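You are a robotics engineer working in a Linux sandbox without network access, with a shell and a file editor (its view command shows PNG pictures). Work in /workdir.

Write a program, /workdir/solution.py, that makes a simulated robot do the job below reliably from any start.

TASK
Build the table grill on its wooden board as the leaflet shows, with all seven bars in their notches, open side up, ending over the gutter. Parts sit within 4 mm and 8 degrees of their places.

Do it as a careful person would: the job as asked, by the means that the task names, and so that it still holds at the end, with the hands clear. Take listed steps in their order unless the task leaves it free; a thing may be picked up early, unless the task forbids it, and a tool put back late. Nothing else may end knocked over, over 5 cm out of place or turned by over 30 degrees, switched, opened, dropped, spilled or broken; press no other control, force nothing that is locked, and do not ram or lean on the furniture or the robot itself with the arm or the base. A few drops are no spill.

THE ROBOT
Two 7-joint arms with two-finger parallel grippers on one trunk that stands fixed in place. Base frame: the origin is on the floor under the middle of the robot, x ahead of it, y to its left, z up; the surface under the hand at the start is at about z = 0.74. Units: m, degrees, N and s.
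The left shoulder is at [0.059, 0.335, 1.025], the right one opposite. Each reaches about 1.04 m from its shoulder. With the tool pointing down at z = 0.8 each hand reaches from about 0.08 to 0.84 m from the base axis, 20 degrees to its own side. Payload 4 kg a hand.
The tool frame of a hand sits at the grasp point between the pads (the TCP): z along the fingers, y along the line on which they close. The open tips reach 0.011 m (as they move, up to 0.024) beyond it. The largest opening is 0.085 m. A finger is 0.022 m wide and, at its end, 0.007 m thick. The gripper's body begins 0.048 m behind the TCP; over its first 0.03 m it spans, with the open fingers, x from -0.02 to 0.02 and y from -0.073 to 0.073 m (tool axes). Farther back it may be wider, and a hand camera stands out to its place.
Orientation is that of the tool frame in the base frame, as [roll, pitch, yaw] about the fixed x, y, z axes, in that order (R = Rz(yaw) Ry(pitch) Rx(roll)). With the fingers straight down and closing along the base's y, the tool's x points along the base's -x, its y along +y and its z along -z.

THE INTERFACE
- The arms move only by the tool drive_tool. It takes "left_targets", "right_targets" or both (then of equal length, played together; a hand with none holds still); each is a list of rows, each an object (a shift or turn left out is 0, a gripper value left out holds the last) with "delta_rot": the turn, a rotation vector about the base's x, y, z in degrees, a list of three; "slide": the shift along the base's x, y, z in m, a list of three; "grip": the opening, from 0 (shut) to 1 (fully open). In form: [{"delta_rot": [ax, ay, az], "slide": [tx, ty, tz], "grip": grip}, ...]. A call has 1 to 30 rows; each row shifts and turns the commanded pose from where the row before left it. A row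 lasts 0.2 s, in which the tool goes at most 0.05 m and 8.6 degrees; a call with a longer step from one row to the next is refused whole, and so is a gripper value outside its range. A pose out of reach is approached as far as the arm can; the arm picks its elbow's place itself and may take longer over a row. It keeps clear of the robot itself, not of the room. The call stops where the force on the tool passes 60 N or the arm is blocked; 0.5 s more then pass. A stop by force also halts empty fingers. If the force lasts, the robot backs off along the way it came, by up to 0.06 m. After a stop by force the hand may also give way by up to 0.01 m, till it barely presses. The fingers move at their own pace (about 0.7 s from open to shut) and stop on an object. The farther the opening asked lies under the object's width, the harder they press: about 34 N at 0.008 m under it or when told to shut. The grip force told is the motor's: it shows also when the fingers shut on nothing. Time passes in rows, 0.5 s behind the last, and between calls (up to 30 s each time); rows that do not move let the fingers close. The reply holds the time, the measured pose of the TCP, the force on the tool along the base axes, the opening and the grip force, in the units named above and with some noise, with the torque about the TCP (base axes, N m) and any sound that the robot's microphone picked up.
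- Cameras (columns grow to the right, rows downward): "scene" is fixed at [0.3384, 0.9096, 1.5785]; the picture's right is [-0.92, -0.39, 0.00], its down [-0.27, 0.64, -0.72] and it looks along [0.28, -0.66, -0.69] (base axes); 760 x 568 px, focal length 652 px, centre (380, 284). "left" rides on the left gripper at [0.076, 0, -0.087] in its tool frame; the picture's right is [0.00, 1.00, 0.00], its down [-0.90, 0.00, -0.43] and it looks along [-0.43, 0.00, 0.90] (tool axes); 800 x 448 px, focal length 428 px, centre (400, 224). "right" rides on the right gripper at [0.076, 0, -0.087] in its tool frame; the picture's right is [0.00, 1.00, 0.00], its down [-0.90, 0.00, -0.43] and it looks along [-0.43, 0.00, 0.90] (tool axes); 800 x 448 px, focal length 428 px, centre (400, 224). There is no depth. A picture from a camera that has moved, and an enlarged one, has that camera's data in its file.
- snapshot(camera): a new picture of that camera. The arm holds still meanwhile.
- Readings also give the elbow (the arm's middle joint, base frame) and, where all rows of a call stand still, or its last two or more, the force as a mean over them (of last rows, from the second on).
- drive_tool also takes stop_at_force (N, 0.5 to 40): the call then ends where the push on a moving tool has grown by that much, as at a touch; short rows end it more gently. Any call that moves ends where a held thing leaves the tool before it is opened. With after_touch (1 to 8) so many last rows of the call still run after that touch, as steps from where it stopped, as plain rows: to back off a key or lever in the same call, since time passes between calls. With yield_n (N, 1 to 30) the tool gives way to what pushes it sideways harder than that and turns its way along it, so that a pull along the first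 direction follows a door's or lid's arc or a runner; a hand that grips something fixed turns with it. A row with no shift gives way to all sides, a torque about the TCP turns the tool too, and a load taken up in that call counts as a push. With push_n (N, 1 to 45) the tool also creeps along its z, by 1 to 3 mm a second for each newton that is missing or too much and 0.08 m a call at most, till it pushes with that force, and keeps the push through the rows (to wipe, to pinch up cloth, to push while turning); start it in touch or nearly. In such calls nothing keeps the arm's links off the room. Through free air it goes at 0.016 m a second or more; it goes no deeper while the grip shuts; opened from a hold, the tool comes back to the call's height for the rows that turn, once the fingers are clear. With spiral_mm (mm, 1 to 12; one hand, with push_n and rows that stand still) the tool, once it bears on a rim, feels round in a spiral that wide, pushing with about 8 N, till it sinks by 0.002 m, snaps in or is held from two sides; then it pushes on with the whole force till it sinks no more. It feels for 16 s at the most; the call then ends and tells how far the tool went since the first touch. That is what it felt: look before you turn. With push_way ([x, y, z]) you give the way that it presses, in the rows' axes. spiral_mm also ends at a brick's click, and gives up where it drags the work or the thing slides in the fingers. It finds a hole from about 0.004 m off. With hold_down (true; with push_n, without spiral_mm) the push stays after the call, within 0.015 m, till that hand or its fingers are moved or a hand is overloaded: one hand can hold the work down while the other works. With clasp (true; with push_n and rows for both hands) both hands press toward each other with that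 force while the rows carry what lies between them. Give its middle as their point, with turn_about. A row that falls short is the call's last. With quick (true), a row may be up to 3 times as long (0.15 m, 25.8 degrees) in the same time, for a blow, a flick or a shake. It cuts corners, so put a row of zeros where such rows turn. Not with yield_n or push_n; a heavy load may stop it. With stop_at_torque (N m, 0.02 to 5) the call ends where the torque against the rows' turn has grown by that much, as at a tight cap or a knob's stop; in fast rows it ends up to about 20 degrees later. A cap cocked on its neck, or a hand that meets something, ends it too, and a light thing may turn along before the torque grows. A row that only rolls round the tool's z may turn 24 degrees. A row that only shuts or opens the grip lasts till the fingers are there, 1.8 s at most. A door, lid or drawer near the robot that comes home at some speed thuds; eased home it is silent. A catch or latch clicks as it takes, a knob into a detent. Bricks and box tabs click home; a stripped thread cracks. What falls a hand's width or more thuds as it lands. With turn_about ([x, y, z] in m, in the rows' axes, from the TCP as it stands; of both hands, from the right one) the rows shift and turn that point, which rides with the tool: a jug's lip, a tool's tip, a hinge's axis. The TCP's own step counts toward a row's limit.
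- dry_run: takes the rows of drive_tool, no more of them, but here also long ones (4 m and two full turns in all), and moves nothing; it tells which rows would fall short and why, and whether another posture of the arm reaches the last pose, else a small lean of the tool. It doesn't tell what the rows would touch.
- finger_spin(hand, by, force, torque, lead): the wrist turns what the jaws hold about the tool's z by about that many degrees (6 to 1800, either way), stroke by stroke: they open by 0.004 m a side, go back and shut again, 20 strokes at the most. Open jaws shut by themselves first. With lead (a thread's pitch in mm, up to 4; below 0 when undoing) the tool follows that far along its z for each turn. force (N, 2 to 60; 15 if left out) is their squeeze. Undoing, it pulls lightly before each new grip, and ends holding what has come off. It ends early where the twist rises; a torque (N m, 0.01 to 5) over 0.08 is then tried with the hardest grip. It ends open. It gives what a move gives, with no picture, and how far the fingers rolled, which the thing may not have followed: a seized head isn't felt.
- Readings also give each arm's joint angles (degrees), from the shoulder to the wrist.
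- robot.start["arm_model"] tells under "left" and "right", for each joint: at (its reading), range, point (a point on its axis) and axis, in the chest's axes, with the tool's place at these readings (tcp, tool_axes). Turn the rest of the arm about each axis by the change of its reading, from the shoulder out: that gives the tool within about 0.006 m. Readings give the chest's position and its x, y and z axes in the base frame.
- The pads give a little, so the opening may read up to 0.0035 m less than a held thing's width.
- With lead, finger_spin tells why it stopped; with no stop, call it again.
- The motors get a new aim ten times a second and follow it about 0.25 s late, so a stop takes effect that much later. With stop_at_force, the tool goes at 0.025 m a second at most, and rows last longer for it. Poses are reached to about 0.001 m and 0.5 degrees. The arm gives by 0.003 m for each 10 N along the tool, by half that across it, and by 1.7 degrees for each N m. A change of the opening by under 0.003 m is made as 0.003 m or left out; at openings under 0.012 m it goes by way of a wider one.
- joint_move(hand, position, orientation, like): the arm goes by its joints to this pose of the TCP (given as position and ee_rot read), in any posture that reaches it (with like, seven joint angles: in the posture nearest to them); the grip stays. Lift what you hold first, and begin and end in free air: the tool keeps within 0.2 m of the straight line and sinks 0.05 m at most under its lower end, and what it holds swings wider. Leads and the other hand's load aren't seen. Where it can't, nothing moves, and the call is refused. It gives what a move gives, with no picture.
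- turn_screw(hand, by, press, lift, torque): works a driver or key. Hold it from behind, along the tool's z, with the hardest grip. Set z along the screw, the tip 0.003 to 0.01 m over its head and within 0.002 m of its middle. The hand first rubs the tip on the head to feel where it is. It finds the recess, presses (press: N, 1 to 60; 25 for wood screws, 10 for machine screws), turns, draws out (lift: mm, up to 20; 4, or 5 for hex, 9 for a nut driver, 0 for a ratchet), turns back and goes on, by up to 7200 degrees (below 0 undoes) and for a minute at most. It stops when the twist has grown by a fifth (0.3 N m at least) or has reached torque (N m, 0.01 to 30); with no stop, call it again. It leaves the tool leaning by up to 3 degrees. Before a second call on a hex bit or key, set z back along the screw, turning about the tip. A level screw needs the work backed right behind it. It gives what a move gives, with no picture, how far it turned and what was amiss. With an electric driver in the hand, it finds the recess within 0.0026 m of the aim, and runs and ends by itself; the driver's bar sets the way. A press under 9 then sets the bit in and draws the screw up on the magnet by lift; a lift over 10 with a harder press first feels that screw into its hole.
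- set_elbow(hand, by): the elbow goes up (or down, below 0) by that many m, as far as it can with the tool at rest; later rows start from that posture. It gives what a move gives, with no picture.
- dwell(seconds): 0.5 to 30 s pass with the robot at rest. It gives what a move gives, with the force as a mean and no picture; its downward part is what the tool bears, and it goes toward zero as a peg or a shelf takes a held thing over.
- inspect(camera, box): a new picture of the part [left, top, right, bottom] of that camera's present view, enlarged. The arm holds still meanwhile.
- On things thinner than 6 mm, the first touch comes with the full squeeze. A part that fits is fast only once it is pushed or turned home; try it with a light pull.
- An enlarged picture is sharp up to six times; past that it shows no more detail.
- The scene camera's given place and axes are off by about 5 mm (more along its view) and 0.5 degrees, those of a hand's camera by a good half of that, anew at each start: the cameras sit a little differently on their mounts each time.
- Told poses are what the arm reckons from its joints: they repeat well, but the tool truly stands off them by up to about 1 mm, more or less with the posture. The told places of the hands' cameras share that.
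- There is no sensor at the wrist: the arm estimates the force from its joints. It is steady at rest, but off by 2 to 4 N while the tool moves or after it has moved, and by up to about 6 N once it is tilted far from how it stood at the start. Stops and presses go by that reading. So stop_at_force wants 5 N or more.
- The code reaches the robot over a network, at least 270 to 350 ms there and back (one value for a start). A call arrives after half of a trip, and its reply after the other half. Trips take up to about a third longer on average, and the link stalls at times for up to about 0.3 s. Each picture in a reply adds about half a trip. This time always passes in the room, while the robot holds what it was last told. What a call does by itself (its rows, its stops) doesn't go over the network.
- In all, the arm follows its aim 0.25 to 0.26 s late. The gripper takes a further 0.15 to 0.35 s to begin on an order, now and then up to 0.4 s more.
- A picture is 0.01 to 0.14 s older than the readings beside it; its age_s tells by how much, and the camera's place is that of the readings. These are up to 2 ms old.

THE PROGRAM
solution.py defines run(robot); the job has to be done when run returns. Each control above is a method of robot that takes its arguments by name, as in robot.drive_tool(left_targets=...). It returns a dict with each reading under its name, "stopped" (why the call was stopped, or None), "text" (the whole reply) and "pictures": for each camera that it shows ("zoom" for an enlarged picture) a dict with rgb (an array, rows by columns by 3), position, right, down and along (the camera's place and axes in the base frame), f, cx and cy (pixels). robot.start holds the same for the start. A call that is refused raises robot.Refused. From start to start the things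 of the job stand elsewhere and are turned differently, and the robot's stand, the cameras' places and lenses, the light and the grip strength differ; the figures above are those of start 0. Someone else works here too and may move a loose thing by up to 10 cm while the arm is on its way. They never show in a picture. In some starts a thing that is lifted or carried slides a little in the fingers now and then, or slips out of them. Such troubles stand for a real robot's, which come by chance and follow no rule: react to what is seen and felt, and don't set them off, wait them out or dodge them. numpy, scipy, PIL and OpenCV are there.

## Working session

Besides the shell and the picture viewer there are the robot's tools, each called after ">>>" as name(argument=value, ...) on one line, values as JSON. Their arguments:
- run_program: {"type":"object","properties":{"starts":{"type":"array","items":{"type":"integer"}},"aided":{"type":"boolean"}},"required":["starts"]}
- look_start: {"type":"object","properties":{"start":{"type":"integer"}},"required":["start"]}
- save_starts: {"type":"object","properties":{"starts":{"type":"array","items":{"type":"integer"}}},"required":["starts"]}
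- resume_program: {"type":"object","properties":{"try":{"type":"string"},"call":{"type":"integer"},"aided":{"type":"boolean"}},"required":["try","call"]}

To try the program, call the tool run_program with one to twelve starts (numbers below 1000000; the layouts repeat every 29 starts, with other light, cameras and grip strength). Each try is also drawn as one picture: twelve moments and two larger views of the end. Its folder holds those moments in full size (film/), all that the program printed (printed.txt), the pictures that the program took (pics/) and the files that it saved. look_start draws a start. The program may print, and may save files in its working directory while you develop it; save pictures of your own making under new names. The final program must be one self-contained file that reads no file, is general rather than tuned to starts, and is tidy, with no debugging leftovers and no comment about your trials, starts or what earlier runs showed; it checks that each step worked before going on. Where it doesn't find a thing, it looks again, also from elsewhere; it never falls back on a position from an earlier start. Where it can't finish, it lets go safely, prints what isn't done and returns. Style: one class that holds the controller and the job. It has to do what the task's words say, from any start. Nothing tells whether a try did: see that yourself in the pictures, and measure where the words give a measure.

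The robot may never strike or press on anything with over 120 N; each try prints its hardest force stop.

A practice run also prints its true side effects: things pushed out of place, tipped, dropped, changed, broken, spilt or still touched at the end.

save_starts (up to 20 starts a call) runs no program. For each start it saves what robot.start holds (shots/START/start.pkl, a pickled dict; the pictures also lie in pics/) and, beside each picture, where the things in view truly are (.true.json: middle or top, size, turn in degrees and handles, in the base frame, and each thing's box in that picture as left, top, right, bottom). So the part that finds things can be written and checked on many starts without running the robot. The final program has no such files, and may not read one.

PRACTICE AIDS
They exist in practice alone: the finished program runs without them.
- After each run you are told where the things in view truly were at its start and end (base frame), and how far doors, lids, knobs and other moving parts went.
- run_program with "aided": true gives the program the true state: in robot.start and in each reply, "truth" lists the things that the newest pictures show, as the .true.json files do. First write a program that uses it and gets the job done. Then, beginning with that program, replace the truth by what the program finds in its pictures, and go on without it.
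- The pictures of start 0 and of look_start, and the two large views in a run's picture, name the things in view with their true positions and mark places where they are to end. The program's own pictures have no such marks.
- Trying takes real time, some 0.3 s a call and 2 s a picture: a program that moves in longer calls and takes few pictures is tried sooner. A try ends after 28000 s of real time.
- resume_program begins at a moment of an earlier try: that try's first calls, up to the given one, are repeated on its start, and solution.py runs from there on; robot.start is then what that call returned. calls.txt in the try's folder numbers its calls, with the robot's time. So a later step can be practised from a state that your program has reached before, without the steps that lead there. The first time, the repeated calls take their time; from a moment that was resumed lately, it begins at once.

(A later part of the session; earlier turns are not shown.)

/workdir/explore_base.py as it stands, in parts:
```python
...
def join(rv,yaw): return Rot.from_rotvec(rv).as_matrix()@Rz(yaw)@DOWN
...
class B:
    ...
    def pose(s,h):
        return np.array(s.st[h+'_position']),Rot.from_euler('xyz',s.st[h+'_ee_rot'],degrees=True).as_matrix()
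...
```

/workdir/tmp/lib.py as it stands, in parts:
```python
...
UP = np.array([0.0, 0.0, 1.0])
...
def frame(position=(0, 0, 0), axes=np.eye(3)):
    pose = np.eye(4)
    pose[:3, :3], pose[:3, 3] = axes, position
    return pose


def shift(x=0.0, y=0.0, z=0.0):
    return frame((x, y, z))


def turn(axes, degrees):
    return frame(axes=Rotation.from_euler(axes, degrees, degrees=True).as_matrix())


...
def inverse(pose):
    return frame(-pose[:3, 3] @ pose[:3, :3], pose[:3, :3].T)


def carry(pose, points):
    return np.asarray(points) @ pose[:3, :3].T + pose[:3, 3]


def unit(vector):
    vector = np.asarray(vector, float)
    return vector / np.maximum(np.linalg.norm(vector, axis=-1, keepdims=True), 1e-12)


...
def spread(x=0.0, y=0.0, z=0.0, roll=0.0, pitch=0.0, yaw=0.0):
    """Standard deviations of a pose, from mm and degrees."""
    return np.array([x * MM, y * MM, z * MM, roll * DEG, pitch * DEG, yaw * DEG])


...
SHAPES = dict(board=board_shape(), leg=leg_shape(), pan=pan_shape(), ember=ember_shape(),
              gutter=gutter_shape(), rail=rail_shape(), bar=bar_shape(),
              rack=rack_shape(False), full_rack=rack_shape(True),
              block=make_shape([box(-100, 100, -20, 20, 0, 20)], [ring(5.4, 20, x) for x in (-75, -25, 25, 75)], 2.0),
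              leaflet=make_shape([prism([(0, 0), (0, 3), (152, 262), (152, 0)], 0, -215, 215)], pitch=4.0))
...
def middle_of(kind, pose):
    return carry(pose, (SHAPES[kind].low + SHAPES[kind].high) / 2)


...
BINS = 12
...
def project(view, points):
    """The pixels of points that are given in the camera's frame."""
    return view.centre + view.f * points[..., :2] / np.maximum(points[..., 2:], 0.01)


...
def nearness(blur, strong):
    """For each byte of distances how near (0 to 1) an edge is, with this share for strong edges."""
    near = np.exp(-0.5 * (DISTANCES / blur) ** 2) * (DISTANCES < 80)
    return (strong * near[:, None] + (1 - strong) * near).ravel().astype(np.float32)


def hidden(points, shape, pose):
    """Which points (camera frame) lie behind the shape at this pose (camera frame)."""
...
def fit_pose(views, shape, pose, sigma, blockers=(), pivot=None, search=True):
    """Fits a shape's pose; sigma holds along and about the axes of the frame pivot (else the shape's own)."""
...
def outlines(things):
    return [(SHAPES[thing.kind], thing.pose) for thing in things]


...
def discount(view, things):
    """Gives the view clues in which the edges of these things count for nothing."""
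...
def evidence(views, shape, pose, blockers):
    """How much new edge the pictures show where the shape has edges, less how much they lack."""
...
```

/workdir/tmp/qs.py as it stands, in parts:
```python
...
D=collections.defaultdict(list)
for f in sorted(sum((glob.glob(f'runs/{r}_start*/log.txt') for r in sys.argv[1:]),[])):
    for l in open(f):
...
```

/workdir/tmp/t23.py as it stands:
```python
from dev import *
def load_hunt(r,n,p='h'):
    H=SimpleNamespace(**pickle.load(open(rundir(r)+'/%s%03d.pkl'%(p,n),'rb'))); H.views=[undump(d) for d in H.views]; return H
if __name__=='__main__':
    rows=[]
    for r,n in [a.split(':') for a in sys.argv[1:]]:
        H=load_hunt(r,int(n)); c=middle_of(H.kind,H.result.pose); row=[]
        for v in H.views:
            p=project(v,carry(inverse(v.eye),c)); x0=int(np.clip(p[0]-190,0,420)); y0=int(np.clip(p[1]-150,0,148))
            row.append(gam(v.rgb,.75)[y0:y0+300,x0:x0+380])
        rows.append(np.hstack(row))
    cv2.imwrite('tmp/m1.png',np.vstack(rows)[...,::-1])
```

View /workdir/tmp/m1.png

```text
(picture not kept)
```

```bash
cd /workdir && cat dev.py; grep -h "HUNT#" runs/0{17,18,21,22}_*/log.txt /dev/null -H | grep -E "gutter|rail|ember|pan " | sed 's/runs\///; s/\/log.txt//' | cut -c1-150
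```

```text
import glob,time
from tools import *
_src=''.join(open(f).read() for f in sorted(glob.glob('/workdir/src/p*.py')))
open('/workdir/tmp/lib.py','w').write(_src)
import sys; sys.path.insert(0,'/workdir/tmp')
from lib import *
def overlay(view,items,scale=1,crop=None,g=0.7,blockers=()):
    im=cv2.resize(gam(view.rgb,g),None,fx=scale,fy=scale,interpolation=cv2.INTER_CUBIC); allp=[]
    for k,(shape,pose) in enumerate(items):
        P=inverse(view.eye)@pose; idx,n,w=visible_edges(view,shape,P,[it for j,it in enumerate(items) if j!=k]+list(blockers))
        px=(project(view,carry(P,shape.points[idx]))+.5)*scale-.5; allp.append(px)
        for p,ww in zip(np.rint(px).astype(int),w): cv2.circle(im,(int(p[0]),int(p[1])),int(scale>=3),(0,255,0) if ww>.55 else (255,0,255),-1)
    if crop is not None:
        px=np.vstack(allp)
        if len(px):
            lo=np.maximum(px.min(0)-crop,0).astype(int); hi=(px.max(0)+crop).astype(int); im=im[lo[1]:hi[1],lo[0]:hi[0]]
    return im
def fmt(T): 
    return '[%.1f %.1f %.1f | %.2f %.2f %.2f]'%(*(T[:3,3]*1000),*Rot.from_matrix(T[:3,:3]).as_euler('xyz',degrees=True))
def oldview(v,C=None,c=None): return make_view(v,frame(v['cc'] if c is None else c,v['Cc'] if C is None else C))
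KIND={'wooden grill board':'board','steel grill leg':'leg','black fire pan':'pan','brown ember pan':'ember','brass grease gutter':'gutter','notched rail':'rail','steel channel bar':'bar'}
def true_things(s):
    out=[]
    for t in truth(s):
        k=KIND[t['name']]; c=np.array(t['centre']); T=turn('z',t['yaw']+(90 if k=='bar' else 0)); T[:3,3]=c
        if k=='leg':
            if c[2]<0.76: T=T@turn('y',90)
        else: T[2,3]=t['foot_top_z'][0]
        if k=='pan': T=T@shift(0,0.016,0)
        out.append((k,T))
    return out
def survey_views(run,tags=('start','survey')):
    L=pickle.load(open(f'/workdir/runs/{run}/views.pkl','rb')); out=[]
    for h in HANDS:
        Vs=[v for v in L if v['h']==h and v['tag'] in tags]; views=[make_view(v,MOUNT) for v in Vs]; P=np.eye(4)
        for search in (True,False):
            terms=[(v,pads_shape(round(w['w'],1))[0],lambda x:inverse(MOUNT)@P@twist(x),[(pads_shape(round(w['w'],1))[1],P)]) for v,w in zip(views[:3 if search else 9],Vs)]
            P=P@twist(fit(terms,spread(4,3,4,.2,.15,.2),search))
        for v,w in zip(views,Vs): v.eye=w['tool']@inverse(P)@MOUNT; v.blockers=[(gripper_shape(round(w['w']),False),w['tool'])]; v.hand=h; v.tool=w['tool']
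        out+=views
    return out
def rundir(r): return sorted(glob.glob('/workdir/runs/'+r+'*'))[-1]
def load_gauge(r,n):
    G=SimpleNamespace(**pickle.load(open(rundir(r)+'/g%03d.pkl'%n,'rb'))); V=[]
    for k,d in enumerate(G.views):
        v=make_view(d,d['eye']); v.tool,v.hand,v.opening=d['tool'],d['hand'],d['opening']
        v.blockers=[(gripper_shape(round(d['opening']),False),d['tool']),(gripper_shape(round(G.views[1-k]['opening'])),d['other'])]; V.append(v)
    G.views=V; G.blockers=[(SHAPES[k],p) for k,p in G.blockers]
    G.bases=[next(b for b in G.blockers if b[0] is SHAPES[k]) for k,p in G.bases]; return G
def X6(x): return '(%.1f %.1f %.1f|%.1f %.1f %.1f)' % (*(x[:3] * 1000), *np.degrees(x[3:6]))
def moved(v,e): w=SimpleNamespace(**vars(v)); w.eye=e@v.eye; return w
def plan_view(items,x0=.3,x1=1.0,y0=-.65,y1=.65,k=900):
    """items: (shape,pose,colour); top view, x up, y left"""
    im=np.full((int((x1-x0)*k),int((y1-y0)*k),3),255,np.uint8)
    for sh,pose,col in items:
        o=im.copy()
        for pc in sh.pieces:
            P=carry(pose,pc); q=np.c_[(y1-P[:,1])*k,(x1-P[:,0])*k]; H=cv2.convexHull(np.rint(q).astype(np.int32)); cv2.fillConvexPoly(o,H,col); cv2.polylines(o,[H],True,(0,0,0))
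        im=cv2.addWeighted(im,.5,o,.5,0)
    return im
def solids(things): return [(SOLIDS[t.kind],t.pose,(200,120,60) if t.kind in('board','block','rack') else (120,120,120)) for t in things]
def silhouette(view,shape,pose,im,scale=1,col=(0,255,0)):
    for pc in shape.pieces:
        P=carry(inverse(view.eye)@pose,pc)
        if P[:,2].min()>.02: cv2.polylines(im,[cv2.convexHull(np.rint((project(view,P)+.5)*scale-.5).astype(np.int32))],True,col)
    return im
def undump(d):
    v=make_view(d,d['eye']); v.tool,v.hand,v.opening=d['tool'],d['hand'],d['opening']
    v.blockers=[(gripper_shape(round(d['opening']),False),d['tool']),(gripper_shape(85),d['other'])]; return v
def load_survey(r,n=1):
    S=SimpleNamespace(**pickle.load(open(rundir(r)+'/s%02d.pkl'%n,'rb'))); S.views=[undump(d) for d in S.views]
    for v in S.views: v.clues=clue_maps(v)
    return S
017_start58: 378.7     HUNT#35 gutter ev 893 q 0.81 w 0.73 [816.2 -42.7 747.9|92.1 -0.1 -88.4] TRUE(-0 -0 2 h-7) around [806.15 -43.4  755.41] cpu 7.6
017_start58: 443.9     HUNT#36 gutter ev 881 q 0.75 w 0.63 [816.3 -42.9 748.5|-93.9 0.8 91.4] TRUE(-0 0 2 h-10) around [806.17 -42.97 755.41] cpu 7.7
017_start58: 506.9     HUNT#37 gutter ev 895 q 0.78 w 0.62 [796.2 -45.3 746.8|86.6 0.7 91.4] TRUE(-0 2 3 h-10) around [806.34 -43.13 755.41] cpu 7.4
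017_start58: 575.3     HUNT#38 gutter ev 919 q 0.78 w 0.75 [806.2 -43.1 757.3|-176.7 -1.3 -88.8] TRUE(-1 0 3 h-6) around [806.21 -45.01 755.41] cpu 7.
017_start58: 640.0     HUNT#39 gutter ev 998 q 0.83 w 0.78 [816.3 -43.2 748.3|-92.9 0.8 91.4] TRUE(-0 0 2 h-10) around [806.79 -43.32 760.05] cpu 8.2
017_start58: 705.5     HUNT#40 gutter ev 867 q 0.77 w 0.66 [796.2 -47.0 746.7|86.8 -0.4 91.6] TRUE(-0 4 3 h-8) around [806.31 -43.46 760.55] cpu 7.6
017_start58: 769.1     HUNT#41 gutter ev 968 q 0.80 w 0.73 [806.1 -43.5 757.3|-177.2 -0.8 -88.6] TRUE(-1 1 3 h-4) around [806.17 -46.68 755.41] cpu 8.
017_start60: 517.5     HUNT#28 ember ev 1211 q 0.69 w 0.54 [490.1 365.5 740.3|-0.7 -0.2 60.7] TRUE(0 -1 -0 h-2) around [490.98 364.72 740.  ] cpu 5.5
017_start60: 607.4     HUNT#30 ember ev 1073 q 0.66 w 0.50 [490.3 365.6 739.7|-0.2 -0.2 60.6] TRUE(-0 -1 0 h-1) around [489.99 365.57 740.  ] cpu 6.2
017_start60: 736.9     HUNT#37 gutter ev 669 q 0.71 w 0.64 [750.1 -8.4 750.0|-92.5 0.2 95.1] TRUE(-0 -1 0 h-7) around [720.58  -7.72 742.35] cpu 7.7
017_start60: 826.5     HUNT#39 gutter ev 672 q 0.71 w 0.67 [749.2 -8.7 747.9|-87.0 -0.6 95.1] TRUE(1 -0 2 h-9) around [741.06  -7.81 740.  ] cpu 8.1
017_start60: 927.2     HUNT#41 gutter ev 670 q 0.68 w 0.65 [740.1 -9.6 759.2|-173.1 0.1 95.1] TRUE(1 -0 1 h-3) around [739.89  -8.96 740.  ] cpu 8.2
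017_start60: 991.2     HUNT#42 gutter ev 696 q 0.69 w 0.55 [748.8 -8.7 748.3|87.7 -0.6 -85.0] TRUE(1 -0 1 h-9) around [738.9   -9.77 740.  ] cpu 7.4
017_start60:1087.7     HUNT#44 gutter ev 702 q 0.71 w 0.62 [748.2 -8.6 747.4|-87.5 -0.8 95.4] TRUE(1 -1 2 h-10) around [738.98  -8.29 740.  ] cpu 7.8
017_start60:1181.7     HUNT#46 gutter ev 628 q 0.71 w 0.69 [748.6 -9.2 748.2|-88.6 -0.6 95.3] TRUE(0 0 2 h-9) around [738.59  -8.38 740.  ] cpu 7.2
017_start60:1277.0     HUNT#48 gutter ev 676 q 0.67 w 0.49 [747.8 -6.4 746.3|-87.2 -0.3 95.5] TRUE(1 -3 3 h-8) around [739.3  -10.61 740.  ] cpu 7.9
017_start64: 460.0     HUNT#23 gutter ev 970 q 0.83 w 0.81 [849.8 9.3 758.8|-175.9 -0.0 -93.2] TRUE(0 -0 1 h-2) around [850.39  10.72 740.  ] cpu 7.2
017_start64: 588.0     HUNT#30 gutter ev 700 q 0.72 w 0.68 [860.5 9.3 748.8|-93.2 0.2 86.5] TRUE(1 -1 2 h-8) around [850.51   9.25 740.  ] cpu 8.0
017_start64: 610.2     HUNT#31 ember ev 1216 q 0.69 w 0.55 [544.8 299.4 740.5|-0.4 -0.0 86.3] TRUE(1 -0 -1 h-1) around [545.95 300.15 740.  ] cpu 6.1
017_start64: 712.9     HUNT#37 gutter ev 735 q 0.73 w 0.70 [860.5 9.1 748.9|-93.8 -0.4 86.5] TRUE(0 -1 2 h-8) around [850.5    9.89 740.  ] cpu 7.9
017_start64: 776.4     HUNT#38 gutter ev 737 q 0.75 w 0.69 [859.2 9.2 748.4|87.3 -0.2 -93.4] TRUE(2 -1 1 h-8) around [850.5    9.69 740.  ] cpu 7.6
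017_start64: 835.7     HUNT#39 gutter ev 665 q 0.73 w 0.57 [859.4 9.7 747.7|88.2 -0.4 -93.6] TRUE(2 -1 2 h-8) around [849.27   9.82 740.68] cpu 7.7
017_start64: 897.3     HUNT#40 gutter ev 695 q 0.72 w 0.66 [859.3 9.1 747.8|88.0 -0.2 -93.5] TRUE(2 -1 2 h-7) around [849.45  10.32 740.68] cpu 7.8
017_start64: 957.2     HUNT#41 gutter ev 752 q 0.77 w 0.65 [859.6 9.1 747.8|87.4 0.3 -93.4] TRUE(1 -1 2 h-8) around [849.29   9.68 740.68] cpu 8.1
017_start64:1019.5     HUNT#42 gutter ev 619 q 0.71 w 0.58 [859.6 9.5 746.4|88.4 -0.1 -93.5] TRUE(1 -1 3 h-7) around [849.65   9.68 740.68] cpu 7.5
017_start64:1082.4     HUNT#43 gutter ev 706 q 0.73 w 0.70 [859.5 8.9 747.7|88.7 -0.0 -93.5] TRUE(1 -1 2 h-6) around [849.58  10.08 740.  ] cpu 7.5
017_start69: 357.0     HUNT#24 gutter ev 957 q 0.79 w 0.56 [764.0 0.8 747.3|-86.4 0.3 89.9] TRUE(1 -1 2 h-8) around [754.99  -1.08 745.65] cpu 7.3
017_start69: 506.3     HUNT#31 gutter ev 458 q 0.71 w 0.60 [765.5 0.8 752.2|-88.1 0.7 90.2] TRUE(-0 -1 -3 h-9) around [753.97   0.79 754.97] cpu 7.4
017_start69: 533.3     HUNT#32 ember ev 1112 q 0.74 w 0.65 [635.5 -11.7 807.4|-0.7 -0.0 89.2] TRUE(-0 1 -0 h-1) around [637.91 -10.34 807.49] cpu 8.0
017_start69: 597.0     HUNT#33 gutter ev 478 q 0.70 w 0.51 [765.5 3.6 747.2|-88.3 0.5 90.0] TRUE(-0 -4 2 h-8) around [755.49   0.79 753.88] cpu 8.0
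017_start69: 659.9     HUNT#34 gutter ev 530 q 0.71 w 0.66 [747.0 0.7 747.2|83.0 0.6 89.9] TRUE(-2 -1 2 h-10) around [755.48   3.57 755.08] cpu 7.9
017_start69: 725.7     HUNT#35 gutter ev 437 q 0.70 w 0.63 [756.0 0.5 760.2|178.6 -0.4 89.7] TRUE(-1 -1 -0 h-2) around [756.91   0.73 754.  ] cpu 8.2
017_start69: 788.1     HUNT#36 gutter ev 479 q 0.72 w 0.66 [756.1 1.0 759.3|-178.3 0.3 90.2] TRUE(-1 -1 1 h-2) around [756.26   0.52 754.39] cpu 8.2
017_start69: 851.5     HUNT#37 gutter ev 557 q 0.77 w 0.69 [756.2 1.0 759.7|-175.7 0.3 89.8] TRUE(-0 -1 0 h-3) around [755.77   0.92 753.88] cpu 7.8
017_start69: 914.9     HUNT#38 gutter ev 467 q 0.69 w 0.38 [765.1 1.9 748.5|-86.7 -0.1 89.9] TRUE(-0 -2 1 h-7) around [755.42   0.92 755.08] cpu 8.6
018_start39: 532.5     HUNT#34 gutter ev 482 q 0.65 w 0.54 [820.8 61.9 736.7|-7.9 1.3 101.4] TRUE(-2 -1 3 h-8) around [779.85 131.34 740.  ] cpu 4.9
018_start39: 642.2     HUNT#36 gutter ev 655 q 0.70 w 0.59 [816.9 60.8 740.3|2.3 -0.2 101.7] TRUE(-0 0 -0 h-2) around [819.4   61.88 742.72] cpu 4.7
018_start39: 846.8     HUNT#39 gutter ev 609 q 0.68 w 0.53 [551.1 407.7 735.7|-11.4 0.8 29.9] TRUE(-0 1 5 h-7) around [550.37 410.2  740.  ] cpu 5.0
018_start39:1031.9     HUNT#49 gutter ev 584 q 0.70 w 0.63 [555.9 369.2 738.4|0.4 -1.1 0.2] TRUE(0 -1 2 h-4) around [550.41 369.91 740.  ] cpu 5.2
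018_start43: 400.3     HUNT#38 gutter ev 601 q 0.75 w 0.71 [778.3 39.9 739.5|1.3 0.1 85.1] TRUE(1 0 1 h-1) around [773.59  37.02 740.  ] cpu 5.0
022_start101: 419.8     HUNT#35 gutter ev 187 q 0.72 w 0.55 [519.6 15.0 830.6|0.5 0.3 89.2] TRUE(-5 -0 5 h10) around [514.41  13.58 770.64] cpu 6.0
022_start101: 507.0     HUNT#37 gutter ev 336 q 0.78 w 0.71 [514.3 13.5 834.7|23.3 -0.5 89.4] TRUE(-1 1 2 h0) around [522.71  14.16 777.31] cpu 6.2
022_start101: 645.5     HUNT#44 rail ev 330 q 0.62 w 0.58 [660.1 12.4 834.6|0.3 -0.2 89.6] TRUE(-0 1 -1 h-1) around [659.8   13.05 803.93] cpu 10.0
022_start89: 441.5     HUNT#33 gutter ev 401 q 0.68 w 0.60 [622.6 -2.1 860.9|-3.1 -23.1 13.2] TRUE(0 -1 3 h3) around [628.37   1.37 808.79] cpu 6.4
022_start89: 634.2     HUNT#53 gutter ev 641 q 0.73 w 0.58 [554.8 272.8 737.9|-2.7 0.1 162.8] TRUE(-1 -0 2 h-2) around [550.36 269.78 740.  ] cpu 5.1
022_start89: 769.6     HUNT#60 rail ev 220 q 0.57 w 0.52 [637.2 -14.0 832.1|-0.6 -0.0 -89.1] TRUE(1 -0 1 h-0) around [637.25 -12.25 804.39] cpu 9.3
022_start89: 860.7     HUNT#62 rail ev 754 q 0.61 w 0.52 [563.1 -73.2 839.1|78.8 -12.6 -118.9] TRUE(1 0 1 h4) around [568.1  -68.36 810.69] cpu 9.0
022_start89: 956.7     HUNT#64 rail ev 166 q 0.27 w 0.06 [555.8 332.9 742.0|92.4 0.3 -90.0] TRUE(31 -336 102 h58) around [595.59 263.52 740.  ] cpu 7.
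022_start89:1000.0     HUNT#65 rail ev 118 q 0.30 w 0.01 [555.6 378.9 742.6|-2.7 -0.0 90.0] TRUE(14 -382 83 h30) around [595.59 263.52 740.  ] cpu 7.0
022_start89:1075.7     HUNT#66 rail ev 136 q 0.24 w 0.03 [555.3 333.5 740.7|92.4 -0.0 -89.9] TRUE(31 -336 103 h59) around [595.59 263.52 740.  ] cpu 7
022_start89:1152.9     HUNT#67 rail ev 269 q 0.34 w 0.01 [553.9 368.2 740.9|7.1 -0.3 90.0] TRUE(13 -371 85 h28) around [595.59 263.52 740.  ] cpu 7.2
022_start89:1227.3     HUNT#68 rail ev 175 q 0.28 w 0.02 [554.8 338.3 740.9|100.6 0.3 -90.0] TRUE(31 -341 105 h54) around [595.59 263.52 740.  ] cpu 7
022_start90: 405.5     HUNT#24 pan ev 1037 q 0.67 w 0.61 [625.2 -8.1 815.1|-5.2 -2.9 -88.5] TRUE(0 0 1 h18) around [603.48  -9.28 764.  ] cpu 13.8
022_start90: 548.5     HUNT#31 ember ev 835 q 0.67 w 0.56 [617.3 -8.3 807.0|0.6 0.1 90.3] TRUE(-0 0 -0 h-1) around [619.04  -8.53 807.49] cpu 8.3
022_start90: 638.1     HUNT#33 gutter ev 293 q 0.52 w 0.07 [515.5 8.5 843.4|-2.5 -0.4 90.8] TRUE(-0 16 -1 h-3) around [515.76  24.15 770.66] cpu 6.4
022_start93: 551.7     HUNT#44 rail ev 422 q 0.63 w 0.48 [659.2 52.8 832.8|0.2 -0.2 90.6] TRUE(1 -1 1 h-1) around [658.29  54.48 817.48] cpu 9.6
022_start96: 367.2     HUNT#30 ember ev 1334 q 0.72 w 0.60 [496.9 360.5 739.7|-0.8 -0.3 33.1] TRUE(0 0 0 h-2) around [493.4  361.94 740.  ] cpu 6.2
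022_start96: 496.6     HUNT#37 gutter ev 294 q 0.73 w 0.43 [656.4 114.6 835.8|4.7 13.2 93.3] TRUE(-2 -1 -1 h4) around [658.75 115.9  789.42] cpu 6.3
022_start96: 578.4     HUNT#39 gutter ev 306 q 0.68 w 0.47 [658.0 114.2 833.9|-3.9 12.2 93.3] TRUE(-2 1 1 h8) around [658.3  116.18 790.68] cpu 6.5
022_start96: 647.1     HUNT#41 gutter ev 358 q 0.64 w 0.25 [657.6 112.3 836.9|2.1 12.7 93.5] TRUE(-3 2 -2 h7) around [658.55 116.17 790.78] cpu 6.4
022_start96: 729.9     HUNT#43 gutter ev 240 q 0.70 w 0.46 [656.8 114.6 835.6|4.8 13.1 93.3] TRUE(-2 0 -0 h4) around [658.03 116.09 790.51] cpu 5.9
022_start96: 810.7     HUNT#45 gutter ev 245 q 0.63 w 0.52 [658.5 114.4 834.1|-3.4 12.6 93.6] TRUE(-2 0 1 h7) around [658.47 116.46 791.57] cpu 6.3
022_start96: 886.9     HUNT#47 gutter ev 318 q 0.73 w 0.48 [658.2 113.8 834.2|0.7 12.8 93.6] TRUE(-2 1 1 h7) around [658.69 116.49 791.57] cpu 5.9
022_start96: 959.7     HUNT#49 gutter ev 266 q 0.70 w 0.49 [657.5 114.5 836.1|5.9 13.3 93.5] TRUE(-2 -1 -1 h3) around [658.51 116.03 790.68] cpu 6.0
```

```bash
cd /workdir && ./lg 022 89 441 582 200 | grep -E "fit#|MISFIT|STOP|held \[" | cut -c1-150 | head -48; echo; ./lg 022 90 638 860 200 | grep -E "fit#|MISFIT|STOP|PLAN" | cut -c1-130 | head -70
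```

```text
 441.5 PLAN gutter cost 2.4 seat 0 part [622.6 -2.1 860.9|-3.1 -23.1 13.2] take left [599.8 -17.6 888.7|177.1 -3.2 12.1] 2.5 15.5 put left [483.2 -2.4
 465.7 fit#34 gutter q 0.80 w 0.78 (-0.4 -0.4 -0.1|0.4 0.5 0.5) [622.1 -2.4 860.8|-2.6 -22.8 13.4] TRUE(1 -0 3 h5)
 486.1 fit#35 gutter held q 0.77 w 0.70 base 0.73 (-1.1 0.2 -0.3|-0.6 0.5 0.2) TRUE(0 -4 3 h2)
 486.1 held [23 -11.4 28.2|179.3 20.5 -0.1] goal [483.4 -4.3 864.8|-179.4 20.5 -88.9]
 491.1 fit#36 gutter held q 0.76 w 0.71 base 0.68 (0.2 0 0.1|-0.6 -0.2 0) TRUE(-0 -3 3 h2)
 491.1 held [23.2 -11.2 28.5|178.7 20.3 -0.2] goal [483.6 -4.1 865.1|-178.8 20.3 -88.9]
 497.6 drive l [484.1 -4.4 867.1|-178.9 19.9 -88.6] n10 err (0.6 0 5|-0.6 0 0.1) w 2.9 F [ 0.9 1.8 -0.1] 7 STOP stopped in row 1 q [46 50 0 65 14 79 3
 497.6 fit#37 gutter held q 0.77 w 0.74 base 0.68 (-0.2 0 0|-0.1 2.1 -0.1) TRUE(-0 -3 2 h2)
 497.6 held [23.4 -11.2 27.7|178.5 22.4 -0.4] goal [483.6 -4.6 864.9|-178.7 22.4 -88.9]
 497.6 MISFIT gutter False [1.2 0.5 2.7|-0.2 -2.5 0.4]
 502 fit#38 gutter held q 0.80 w 0.72 base 0.69 (-0.1 0 0|0.4 0.6 0) TRUE(-0 -3 2 h1)
 502 held [23.5 -11.3 27.3|179 23 -0.2] goal [483.9 -4.4 865|-179.1 22.9 -88.8]
 507.1 fit#39 gutter held q 0.77 w 0.70 base 0.68 (0.1 0 0.1|-0.3 -0.1 0) TRUE(-1 -3 3 h1)
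 507.1 held [23.6 -11.2 27.5|178.6 22.9 -0.3] goal [483.5 -4.4 865.2|-178.8 22.8 -88.8]
 514.9 drive l [483.7 -4.6 866.4|-179 22.3 -88.7] n9 err (0.2 0 4.2|-0.6 0 0) w 2.9 F [ 2.1 1.9 -1.4] 7 STOP stopped in row 1 q [47 52 0 63 15 82 38] 
 514.9 fit#40 gutter held q 0.70 w 0.67 base 0.68 (-0.6 0.1 -0.3|-0.2 2 -0.2) TRUE(0 -4 3 h2)
 514.9 held [23.4 -11.1 26.5|178.4 24.9 -0.6] goal [483.7 -5.5 864.4|-178.7 24.9 -89]
 514.9 MISFIT gutter False [0.5 -0.1 2.4|-0.3 -2.6 0.5]
 519.3 fit#41 gutter held q 0.82 w 0.76 base 0.69 (-0.2 -0.1 -0.2|0.5 0.1 0.2) TRUE(-0 -3 2 h1)
 519.3 held [23.3 -11.3 26.1|179 25 -0.2] goal [483.7 -5.6 864.1|-179.1 24.9 -88.8]
 524.4 fit#42 gutter held q 0.78 w 0.71 base 0.67 (0.1 -0.1 0|-0.3 -0.1 0.1) TRUE(-0 -4 3 h1)
 524.4 held [23.4 -11.2 26.3|178.7 24.9 -0.2] goal [483.5 -5.4 864.3|-178.8 24.8 -88.7]
 530.9 drive l [483.5 -8.6 866.2|-179 24.3 -88.7] n10 err (0.4 -0.2 4.9|-0.7 0.2 0) w 2.9 F [ 0.5 2. -1.9] 7 STOP stopped in row 1 q [48 54 0 60 16 85
 530.9 fit#43 gutter held q 0.70 w 0.64 base 0.68 (-0.2 -0.1 -0.1|0.6 2.4 0.1) TRUE(-1 -3 2 h1)
 530.9 held [23.6 -11.4 25|179.4 27.3 0.2] goal [483.7 -6.2 863.8|-179.3 27.2 -88.6]
 530.9 MISFIT gutter False [4.2 -0.1 3|0.3 -2.9 -0.3]
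 535.3 fit#44 gutter held q 0.78 w 0.72 base 0.69 (-0.2 -0.1 -0.1|-0.5 -0.2 0.1) TRUE(0 -3 2 h2)
 535.3 held [23.5 -11.4 25.1|178.8 27.1 0] goal [483.4 -5.8 863.6|-178.8 27 -88.5]
 540.3 fit#45 gutter held q 0.78 w 0.73 base 0.68 (0 0 0|-0.4 0.1 0.1) TRUE(-1 -3 2 h2)
 540.3 held [23.5 -11.3 25.1|178.4 27.2 0] goal [483.5 -6.1 863.6|-178.4 27.1 -88.4]
 546.6 fit#46 gutter held q 0.70 w 0.45 base 0.69 (0.1 -0.1 0.1|-0.1 -0.4 0.2) TRUE(-1 -3 2 h-2)
 546.6 held [23.6 -11.3 25.4|178.3 26.8 0.1] goal [483.2 -5.8 863.7|-178.1 26.8 -88.2]
 546.6 MISFIT gutter False [-3.8 -0.3 -2|-0.4 0.6 -0.1]
 551.3 fit#47 gutter held q 0.72 w 0.68 base 0.69 (-0.1 -0.1 -0.2|-0.3 0.3 0.1) TRUE(-1 -3 2 h-0)
 551.3 held [23.6 -11.3 25.1|178 27.2 0] goal [483.3 -5.8 863.6|-177.7 27.1 -88]
 556.1 fit#48 gutter held q 0.75 w 0.68 base 0.68 (0 0 0.1|-0.2 0 0.1) TRUE(-0 -4 3 h2)
 556.1 held [23.7 -11.3 25.3|177.7 27.2 0] goal [482.9 -5.9 863.6|-177.5 27.1 -88]
 562.6 drive l [483.8 -6.4 865.3|-177.3 26.6 -87.8] n10 err (-0.3 -0.2 4.7|-0.6 -0.1 0.1) w 2.9 F [ 1.4 1.8 -2.2] 7 STOP stopped in row 1 q [49 55 1 5
 562.6 fit#49 gutter held q 0.76 w 0.70 base 0.67 (-0.1 0 -0.1|-0.1 2.2 -0.2) TRUE(-1 -4 2 h3)
 562.6 held [23.9 -11.3 24.3|177.6 29.4 -0.3] goal [482.8 -6.4 863.1|-177.5 29.3 -88.1]
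 562.6 MISFIT gutter False [1.5 1.2 2.7|0.2 -2.7 0.2]
 566.8 fit#50 gutter held q 0.79 w 0.72 base 0.69 (-0.2 -0.1 -0.1|0.8 0.3 0.1) TRUE(-1 -4 2 h1)
 566.8 held [23.8 -11.5 23.9|178.5 29.7 0.3] goal [482.9 -6.6 863.1|-178.1 29.6 -87.9]
 571.9 fit#51 gutter held q 0.80 w 0.71 base 0.68 (-0.1 0 0|-0.4 0 0.1) TRUE(-1 -3 3 h1)
 571.9 held [23.7 -11.4 24|178 29.7 0.2] goal [482.9 -6.7 863.2|-177.7 29.6 -87.8]
 577.9 drive l [482.2 -6.6 872|-177.8 29.7 -87.5] n9 err (-0.1 0 11.8|0.4 -0.2 0.1) w 2.9 F [ 1. 2.1 -3.5] 7 STOP stopped in row 7 q [50 57 1 55 19 91
 577.9 fit#52 gutter held q 0.77 w 0.74 base 0.68 (0.3 0 0|-0.4 -0.4 -0.1) TRUE(-1 -3 2 h-1)
 577.9 held [23.9 -11.4 24.3|177.6 29.3 -0.1] goal [482.9 -6.4 863.3|-177.5 29.2 -88]

 638.1 PLAN gutter cost 2.5 seat 0 part [515.5 8.5 843.4|-2.5 -0.4 90.8] take left [503 -41.9 875.8|-177.5 0.4 -89.2] 2.5 15.5 put
 662.7 fit#34 gutter q 0.48 w 0.27 (-0.6 1.3 0|-0.5 0.3 0.5) [514.8 9.7 843.4|-2.3 0.1 91.3] TRUE(1 14 -1 h-1)
 675.9 fit#35 gutter held q 0.76 w 0.58 base 0.69 (-12.9 0.1 -4.6|0 -6 0) TRUE(1 1 -12 h-22)
 681 fit#36 gutter held q 0.73 w 0.64 base 0.69 (-1.1 0 0.9|0.1 -5.1 0.1) TRUE(-1 0 -10 h-21)
 688.9 drive l [513.3 -70.5 865.4|179.9 -11.2 -89.6] n9 err (0.4 -0.1 6.6|0 -0.1 0) w 2.8 F [ 2.1 1.7 -1.1] 7 STOP stopped in row 
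 688.9 fit#37 gutter held q 0.66 w 0.58 base 0.71 (0.6 -0.1 0.7|0 -3.2 0) TRUE(0 1 -7 h-12)
 688.9 MISFIT gutter False [0.4 0.4 6.6|0.2 3.2 0]
 693.2 fit#38 gutter held q 0.73 w 0.65 base 0.70 (0.1 -0.1 0.3|-0.1 -0.8 0.2) TRUE(-0 1 -7 h-15)
 698.1 fit#39 gutter held q 0.80 w 0.64 base 0.69 (-3.1 -0.3 1|-0.2 -4.1 0.5) TRUE(-2 -2 -7 h-17)
 705.8 drive l [511.7 -70.2 865.2|-179.9 -19.6 -88.8] n9 err (-0.3 -0.5 4.3|-0.3 -0.1 0) w 2.8 F [0.9 1.6 1.3] 7 STOP stopped in r
 705.8 fit#40 gutter held q 0.78 w 0.62 base 0.72 (1.5 0.1 3.6|-0.5 -2.2 -0.4) TRUE(-1 0 5 h9)
 705.8 MISFIT gutter False [2.5 -1 0.5|-0.4 1.9 0.2]
 710.3 fit#41 gutter held q 0.61 w 0.46 base 0.71 (-0.4 0.1 -0.3|0.3 0.2 -0.1) TRUE(-1 0 6 h10)
 715 fit#42 gutter held q 0.61 w 0.44 base 0.66 (0.3 -0.1 -0.1|-0.3 0.2 0.2) TRUE(-2 0 6 h8)
 721.4 fit#43 gutter held q 0.73 w 0.48 base 0.71 (0 0 0.1|-0.2 -0.1 -0.1) TRUE(-1 1 5 h8)
 721.4 MISFIT gutter False [3.1 -0.1 -2.3|-0.3 -0.2 -0.3]
 725.9 fit#44 gutter held q 0.60 w 0.42 base 0.70 (-0.3 -0.1 0.1|0.2 -0.4 0.1) TRUE(-1 0 5 h8)
 730.9 fit#45 gutter held q 0.59 w 0.41 base 0.66 (-0.7 -0.1 -0.1|-0.2 -0.1 0.1) TRUE(-2 -1 6 h8)
 740 drive l [512.3 -63.5 865.3|-179.6 -21.2 -88.8] n10 err (0 1.1 1.6|0.4 0.1 0.1) w 2.8 F [2.2 2.2 1.2] 7 STOP stopped in row 1 
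 740 fit#46 gutter held q 0.71 w 0.48 base 0.66 (0.6 0.1 0.4|0 0 -0.1) TRUE(-1 0 7 h14)
 740 MISFIT gutter False [-3.5 -0.2 -1.2|-0.3 0.3 0.2]
 744.7 fit#47 gutter held q 0.61 w 0.45 base 0.71 (-0.3 0 0.3|0.7 -0.7 -0.2) TRUE(-1 -0 7 h12)
 749.6 fit#48 gutter held q 0.57 w 0.46 base 0.68 (-0.1 0 -0.1|0.4 0.1 -0.1) TRUE(-1 -1 8 h12)
 755.9 fit#49 gutter held q 0.67 w 0.56 base 0.68 (0 0.2 0|-0.7 0.2 0.1) TRUE(-1 0 8 h11)
 755.9 MISFIT gutter True [-0.3 0.5 -2.9|-0.6 -0.1 -0.1]
 762.1 fit#50 gutter free q 0.78 w 0.56 base 0.71 (-0.9 -0.4 -0.6|0.2 0.4 0.5) TRUE(0 -0 1 h-2)
 762.1 MISFIT gutter True [-0.9 -0.4 -0.6|0.2 0.4 0.5]
 762.1 PLAN rail cost 2.3 seat 0 part [685.2 -299.1 748|0 0 83.6] take right [684.8 -303.3 794|180 -10 83.6] 4 24 put right [663.3
 779.6 fit#51 rail q 0.69 w 0.43 (0 -0.3 0|0 0 0) [685.2 -299.3 748|0 0 83.6] TRUE(-0 0 -0 h0)
 795.6 fit#52 rail held q 0.32 w 0.12 base 0.60 (0.4 0 0.2|0.5 -0.2 0) TRUE(0 -2 -1 h2)
 800.5 fit#53 rail held q 0.53 w 0.32 base 0.60 (0 0 0.1|0.1 0.2 0.1) TRUE(-1 -1 -0 h3)
 805.5 drive r [663.1 -13.8 883.2|173.8 -9.8 91.5] n9 err (-0.3 1 6.6|0.1 0.1 0.1) w 4 F [-2.6 0.6 -2.1] 7 STOP stopped in row 9 q
 805.5 fit#54 rail held q 0.57 w 0.40 base 0.58 (0.1 0 -0.1|0.1 -0.6 -0.1) TRUE(-0 -1 -0 h3)
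 805.5 MISFIT rail False [-0.2 1 3.7|-5.5 0.6 180]
 809.8 fit#55 rail held q 0.34 w 0.15 base 0.59 (0.1 0 -0.2|-0.1 -0.2 0) TRUE(1 -1 -1 h2)
 814.8 fit#56 rail held q 0.51 w 0.31 base 0.59 (0.1 0 -0.1|-0.1 0.1 0.1) TRUE(0 0 -1 h-2)
 822.4 drive r [664.3 -14.3 883.1|173.1 -10.8 91.9] n10 err (0.6 0.2 7.4|0.5 0 0.1) w 4 F [-0.5 3.2 -1. ] 7 STOP stopped in row 1 
 822.4 fit#57 rail held q 0.51 w 0.31 base 0.51 (0 0 0.2|0.3 -1.1 0) TRUE(1 -1 -1 h2)
 822.4 MISFIT rail False [-0.2 1.4 4.1|-6 0.8 -179.9]
 826.6 fit#58 rail held q 0.35 w 0.13 base 0.53 (0.1 0 0|-0.1 0.4 -0.1) TRUE(2 -2 -1 h4)
 831.5 fit#59 rail held q 0.53 w 0.34 base 0.50 (0 0 0.1|0 -0.4 0) TRUE(0 0 -2 h2)
 837.6 drive r [664.3 -17.9 884.3|173.1 -11 91.9] n9 err (-0.6 0 8.5|-0.3 -0.1 0.3) w 4 F [ 0.2 -0.2 -2.5] 7 STOP stopped in row 8
 837.6 fit#60 rail held q 0.56 w 0.40 base 0.52 (0 0 0|0 -1 0) TRUE(0 0 -1 h2)
 837.6 MISFIT rail False [3.3 0.6 5.5|-6 1.6 179.8]
 841.9 fit#61 rail held q 0.33 w 0.14 base 0.52 (0 0 0|0 0.2 -0.1) TRUE(-0 -1 -0 h3)
 846.7 fit#62 rail held q 0.47 w 0.25 base 0.50 (0 0 0|0.1 -0.1 0) TRUE(0 -0 -0 h0)
 854.5 fit#63 rail held q 0.66 w 0.57 base 0.51 (0.1 0 -0.1|0 0.2 0) TRUE(0 0 -0 h-3)
 854.5 MISFIT rail True [-1.3 1.1 0.6|-6.1 -0.6 -179.9]
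```

```bash
cd /workdir && cat > tmp/t38.py <<'EOF'
from t23 import *
import lib
cases=[('017_start58',35,0),('017_start58',38,0),('017_start60',37,0),('017_start60',44,0),('017_start64',23,0),('017_start64',38,0),('017_start69',24,0),('017_start69',34,0),('018_start39',34,0),('018_start39',39,0),('018_start43',38,0),('022_start101',35,0),('022_start101',37,0),('022_start89',33,0),('022_start89',53,0),('022_start90',33,0)]+[('022_start96',n,1) for n in (37,39,41,43,45,47,49)]
def interior(views,pose,things):
    """share of stations with a lengthwise edge inside each face"""
    out=[]
    mid=frame(middle_of('gutter',pose),pose[:3,:3])
    for roll in (0,90,180,270):
        F_=mid@turn('x',roll); tot=0;n=0
        for v in views:
            P=inverse(v.eye)@F_
            xs=np.linspace(-.09,.09,31); ys=np.linspace(-.006,.006,13)
            pts=carry(P,np.stack(np.broadcast_arrays(xs[:,None],ys,.0115),-1))
            cos=-(unit(pts[15,6])@P[:3,2])
            if cos<.3: continue
            px=project(v,pts); d=px[-1,6]-px[0,6]; b=int(np.round(np.arctan2(d[0],-d[1])/np.pi*BINS))%BINS
            ok=((px>3)&(px<v.size-4)).all((1,2))
            for sh,pl in outlines(things)+v.blockers: ok&=~hidden(pts[:,6],sh,inverse(v.eye)@pl)
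            c,r=np.moveaxis(np.rint(px).astype(int).clip(0,v.size-1),-1,0)
            e=nearness(.8,1.0)[v.distances[b,r,c]].max(1)
            tot+=(e*ok).sum()*cos; n+=ok.sum()*cos
        out.append((tot/max(n,1),n))
    return out
for r,n,side in cases:
    H=load_hunt(r,n)
    for v in H.views: discount(v,H.things)
    p=H.result.pose; mid=middle_of('gutter',p); x=p[:3,0]; y=unit(np.cross(UP,x)); base=frame(mid,np.c_[x,y,np.cross(x,y)])
    s=''
    for roll in (0,90,180,270):
        f=fit_pose(H.views,SHAPES['gutter'],base@turn('x',roll)@shift(z=-.01),spread(3,3,3,8,2,2),outlines(H.things),base)
        s+=' | q%.2f e%4.0f'%(f.quality,evidence(H.views,SHAPES['gutter'],f.pose,outlines(H.things)))
    print(r[4:],n,side,s,' tex',' '.join('%.2f/%.0f'%t for t in interior(H.views,base@shift(z=-.01),H.things)), 'y.x %.1f'%y[0],flush=True)
EOF
PYTHONPATH=tmp ./py tmp/t38.py
```

```text
Traceback (most recent call last):
  File "/workdir/tmp/t38.py", line 1, in <module>
    from t23 import *
  File "/workdir/tmp/t23.py", line 1, in <module>
    from dev import *
  File "/workdir/dev.py", line 2, in <module>
    from tools import *
  File "/workdir/tools.py", line 1, in <module>
    import pickle, json, numpy as np, cv2, glob, os
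ModuleNotFoundError: No module named 'cv2'
```

```bash
cd /workdir && cat py; ./py tmp/t38.py
```

```text
#!/bin/bash
cd /workdir; OMP_NUM_THREADS=1 OPENBLAS_NUM_THREADS=1 PYTHONPATH=/workdir:$PYTHONPATH exec python3 "$@"
start58 35 0  | q0.78 e 759 | q0.81 e 891 | q0.77 e 870 | q0.77 e 863  tex 0.58/116 1.00/10 0.00/0 0.00/0 y.x 1.0
start58 38 0  | q0.78 e 794 | q0.80 e 911 | q0.78 e 892 | q0.76 e 876  tex 0.54/116 1.00/10 0.00/0 0.00/0 y.x 1.0
start60 37 0  | q0.71 e 556 | q0.70 e 697 | q0.68 e 644 | q0.70 e 666  tex 0.14/114 0.00/0 0.00/0 0.52/12 y.x -1.0
start60 44 0  | q0.68 e 477 | q0.67 e 603 | q0.67 e 612 | q0.71 e 702  tex 0.17/114 0.00/0 0.00/0 0.00/0 y.x -1.0
start64 23 0  | q0.81 e 758 | q0.79 e 922 | q0.83 e 967 | q0.79 e 809  tex 0.80/114 0.99/20 0.00/0 0.00/0 y.x 1.0
start64 38 0  | q0.71 e 496 | q0.75 e 736 | q0.70 e 586 | q0.70 e 533  tex 0.15/114 0.47/16 0.00/0 0.00/0 y.x 1.0
start69 24 0  | q0.79 e 835 | q0.77 e 784 | q0.78 e 904 | q0.79 e 956  tex 0.66/115 0.00/0 0.00/0 0.64/10 y.x -1.0
start69 34 0  | q0.79 e 477 | q0.71 e 528 | q0.74 e 482 | q0.74 e 501  tex 0.02/87 0.00/0 0.00/0 0.00/0 y.x -1.0
start39 34 0  | q0.65 e 497 | q0.74 e 689 | q0.66 e 631 | q0.69 e 719  tex 0.64/109 0.00/0 0.00/0 0.78/10 y.x -1.0
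start39 39 0  | q0.69 e 605 | q0.78 e 832 | q0.66 e 607 | q0.75 e 806  tex 0.71/115 0.58/10 0.00/0 0.94/10 y.x -0.5
start43 38 0  | q0.75 e 600 | q0.71 e 554 | q0.74 e 753 | q0.68 e 580  tex 0.17/116 0.00/0 0.00/0 0.79/10 y.x -1.0
start101 35 0  | q0.72 e 187 | q0.70 e 369 | q0.63 e 247 | q0.72 e 400  tex 0.25/106 0.00/0 0.00/0 0.02/13 y.x -1.0
start101 37 0  | q0.77 e 263 | q0.74 e 436 | q0.69 e 244 | q0.78 e 472  tex 0.61/110 0.00/0 0.00/0 0.00/0 y.x -1.0
start89 33 0  | q0.68 e 376 | q0.65 e 472 | q0.71 e 608 | q0.67 e 529  tex 0.84/97 0.00/0 0.00/0 0.35/14 y.x -0.2
start89 53 0  | q0.69 e 607 | q0.65 e 615 | q0.69 e 689 | q0.72 e 687  tex 0.64/114 0.55/11 0.00/0 0.53/12 y.x -0.3
start90 33 0  | q0.53 e 292 | q0.63 e 346 | q0.50 e 331 | q0.58 e 353  tex 0.79/108 0.92/13 0.00/0 0.00/0 y.x -1.0
start96 37 1  | q0.74 e 267 | q0.71 e 555 | q0.77 e 365 | q0.76 e 518  tex 0.50/92 0.00/0 0.00/0 0.33/12 y.x -1.0
start96 39 1  | q0.68 e 307 | q0.69 e 397 | q0.69 e 340 | q0.71 e 391  tex 0.53/104 0.00/0 0.00/0 0.00/0 y.x -1.0
start96 41 1  | q0.68 e 362 | q0.72 e 618 | q0.68 e 393 | q0.72 e 574  tex 0.40/109 0.00/0 0.00/0 0.00/0 y.x -1.0
start96 43 1  | q0.68 e 210 | q0.71 e 498 | q0.73 e 298 | q0.74 e 431  tex 0.56/92 0.00/0 0.00/0 0.31/12 y.x -1.0
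start96 45 1  | q0.61 e 241 | q0.66 e 346 | q0.63 e 282 | q0.69 e 370  tex 0.54/103 0.00/0 0.00/0 0.00/0 y.x -1.0
start96 47 1  | q0.75 e 318 | q0.68 e 551 | q0.68 e 381 | q0.69 e 509  tex 0.41/104 0.00/0 0.00/0 0.71/13 y.x -1.0
start96 49 1  | q0.70 e 264 | q0.66 e 437 | q0.71 e 298 | q0.71 e 368  tex 0.57/92 0.00/0 0.00/0 0.38/12 y.x -1.0
```

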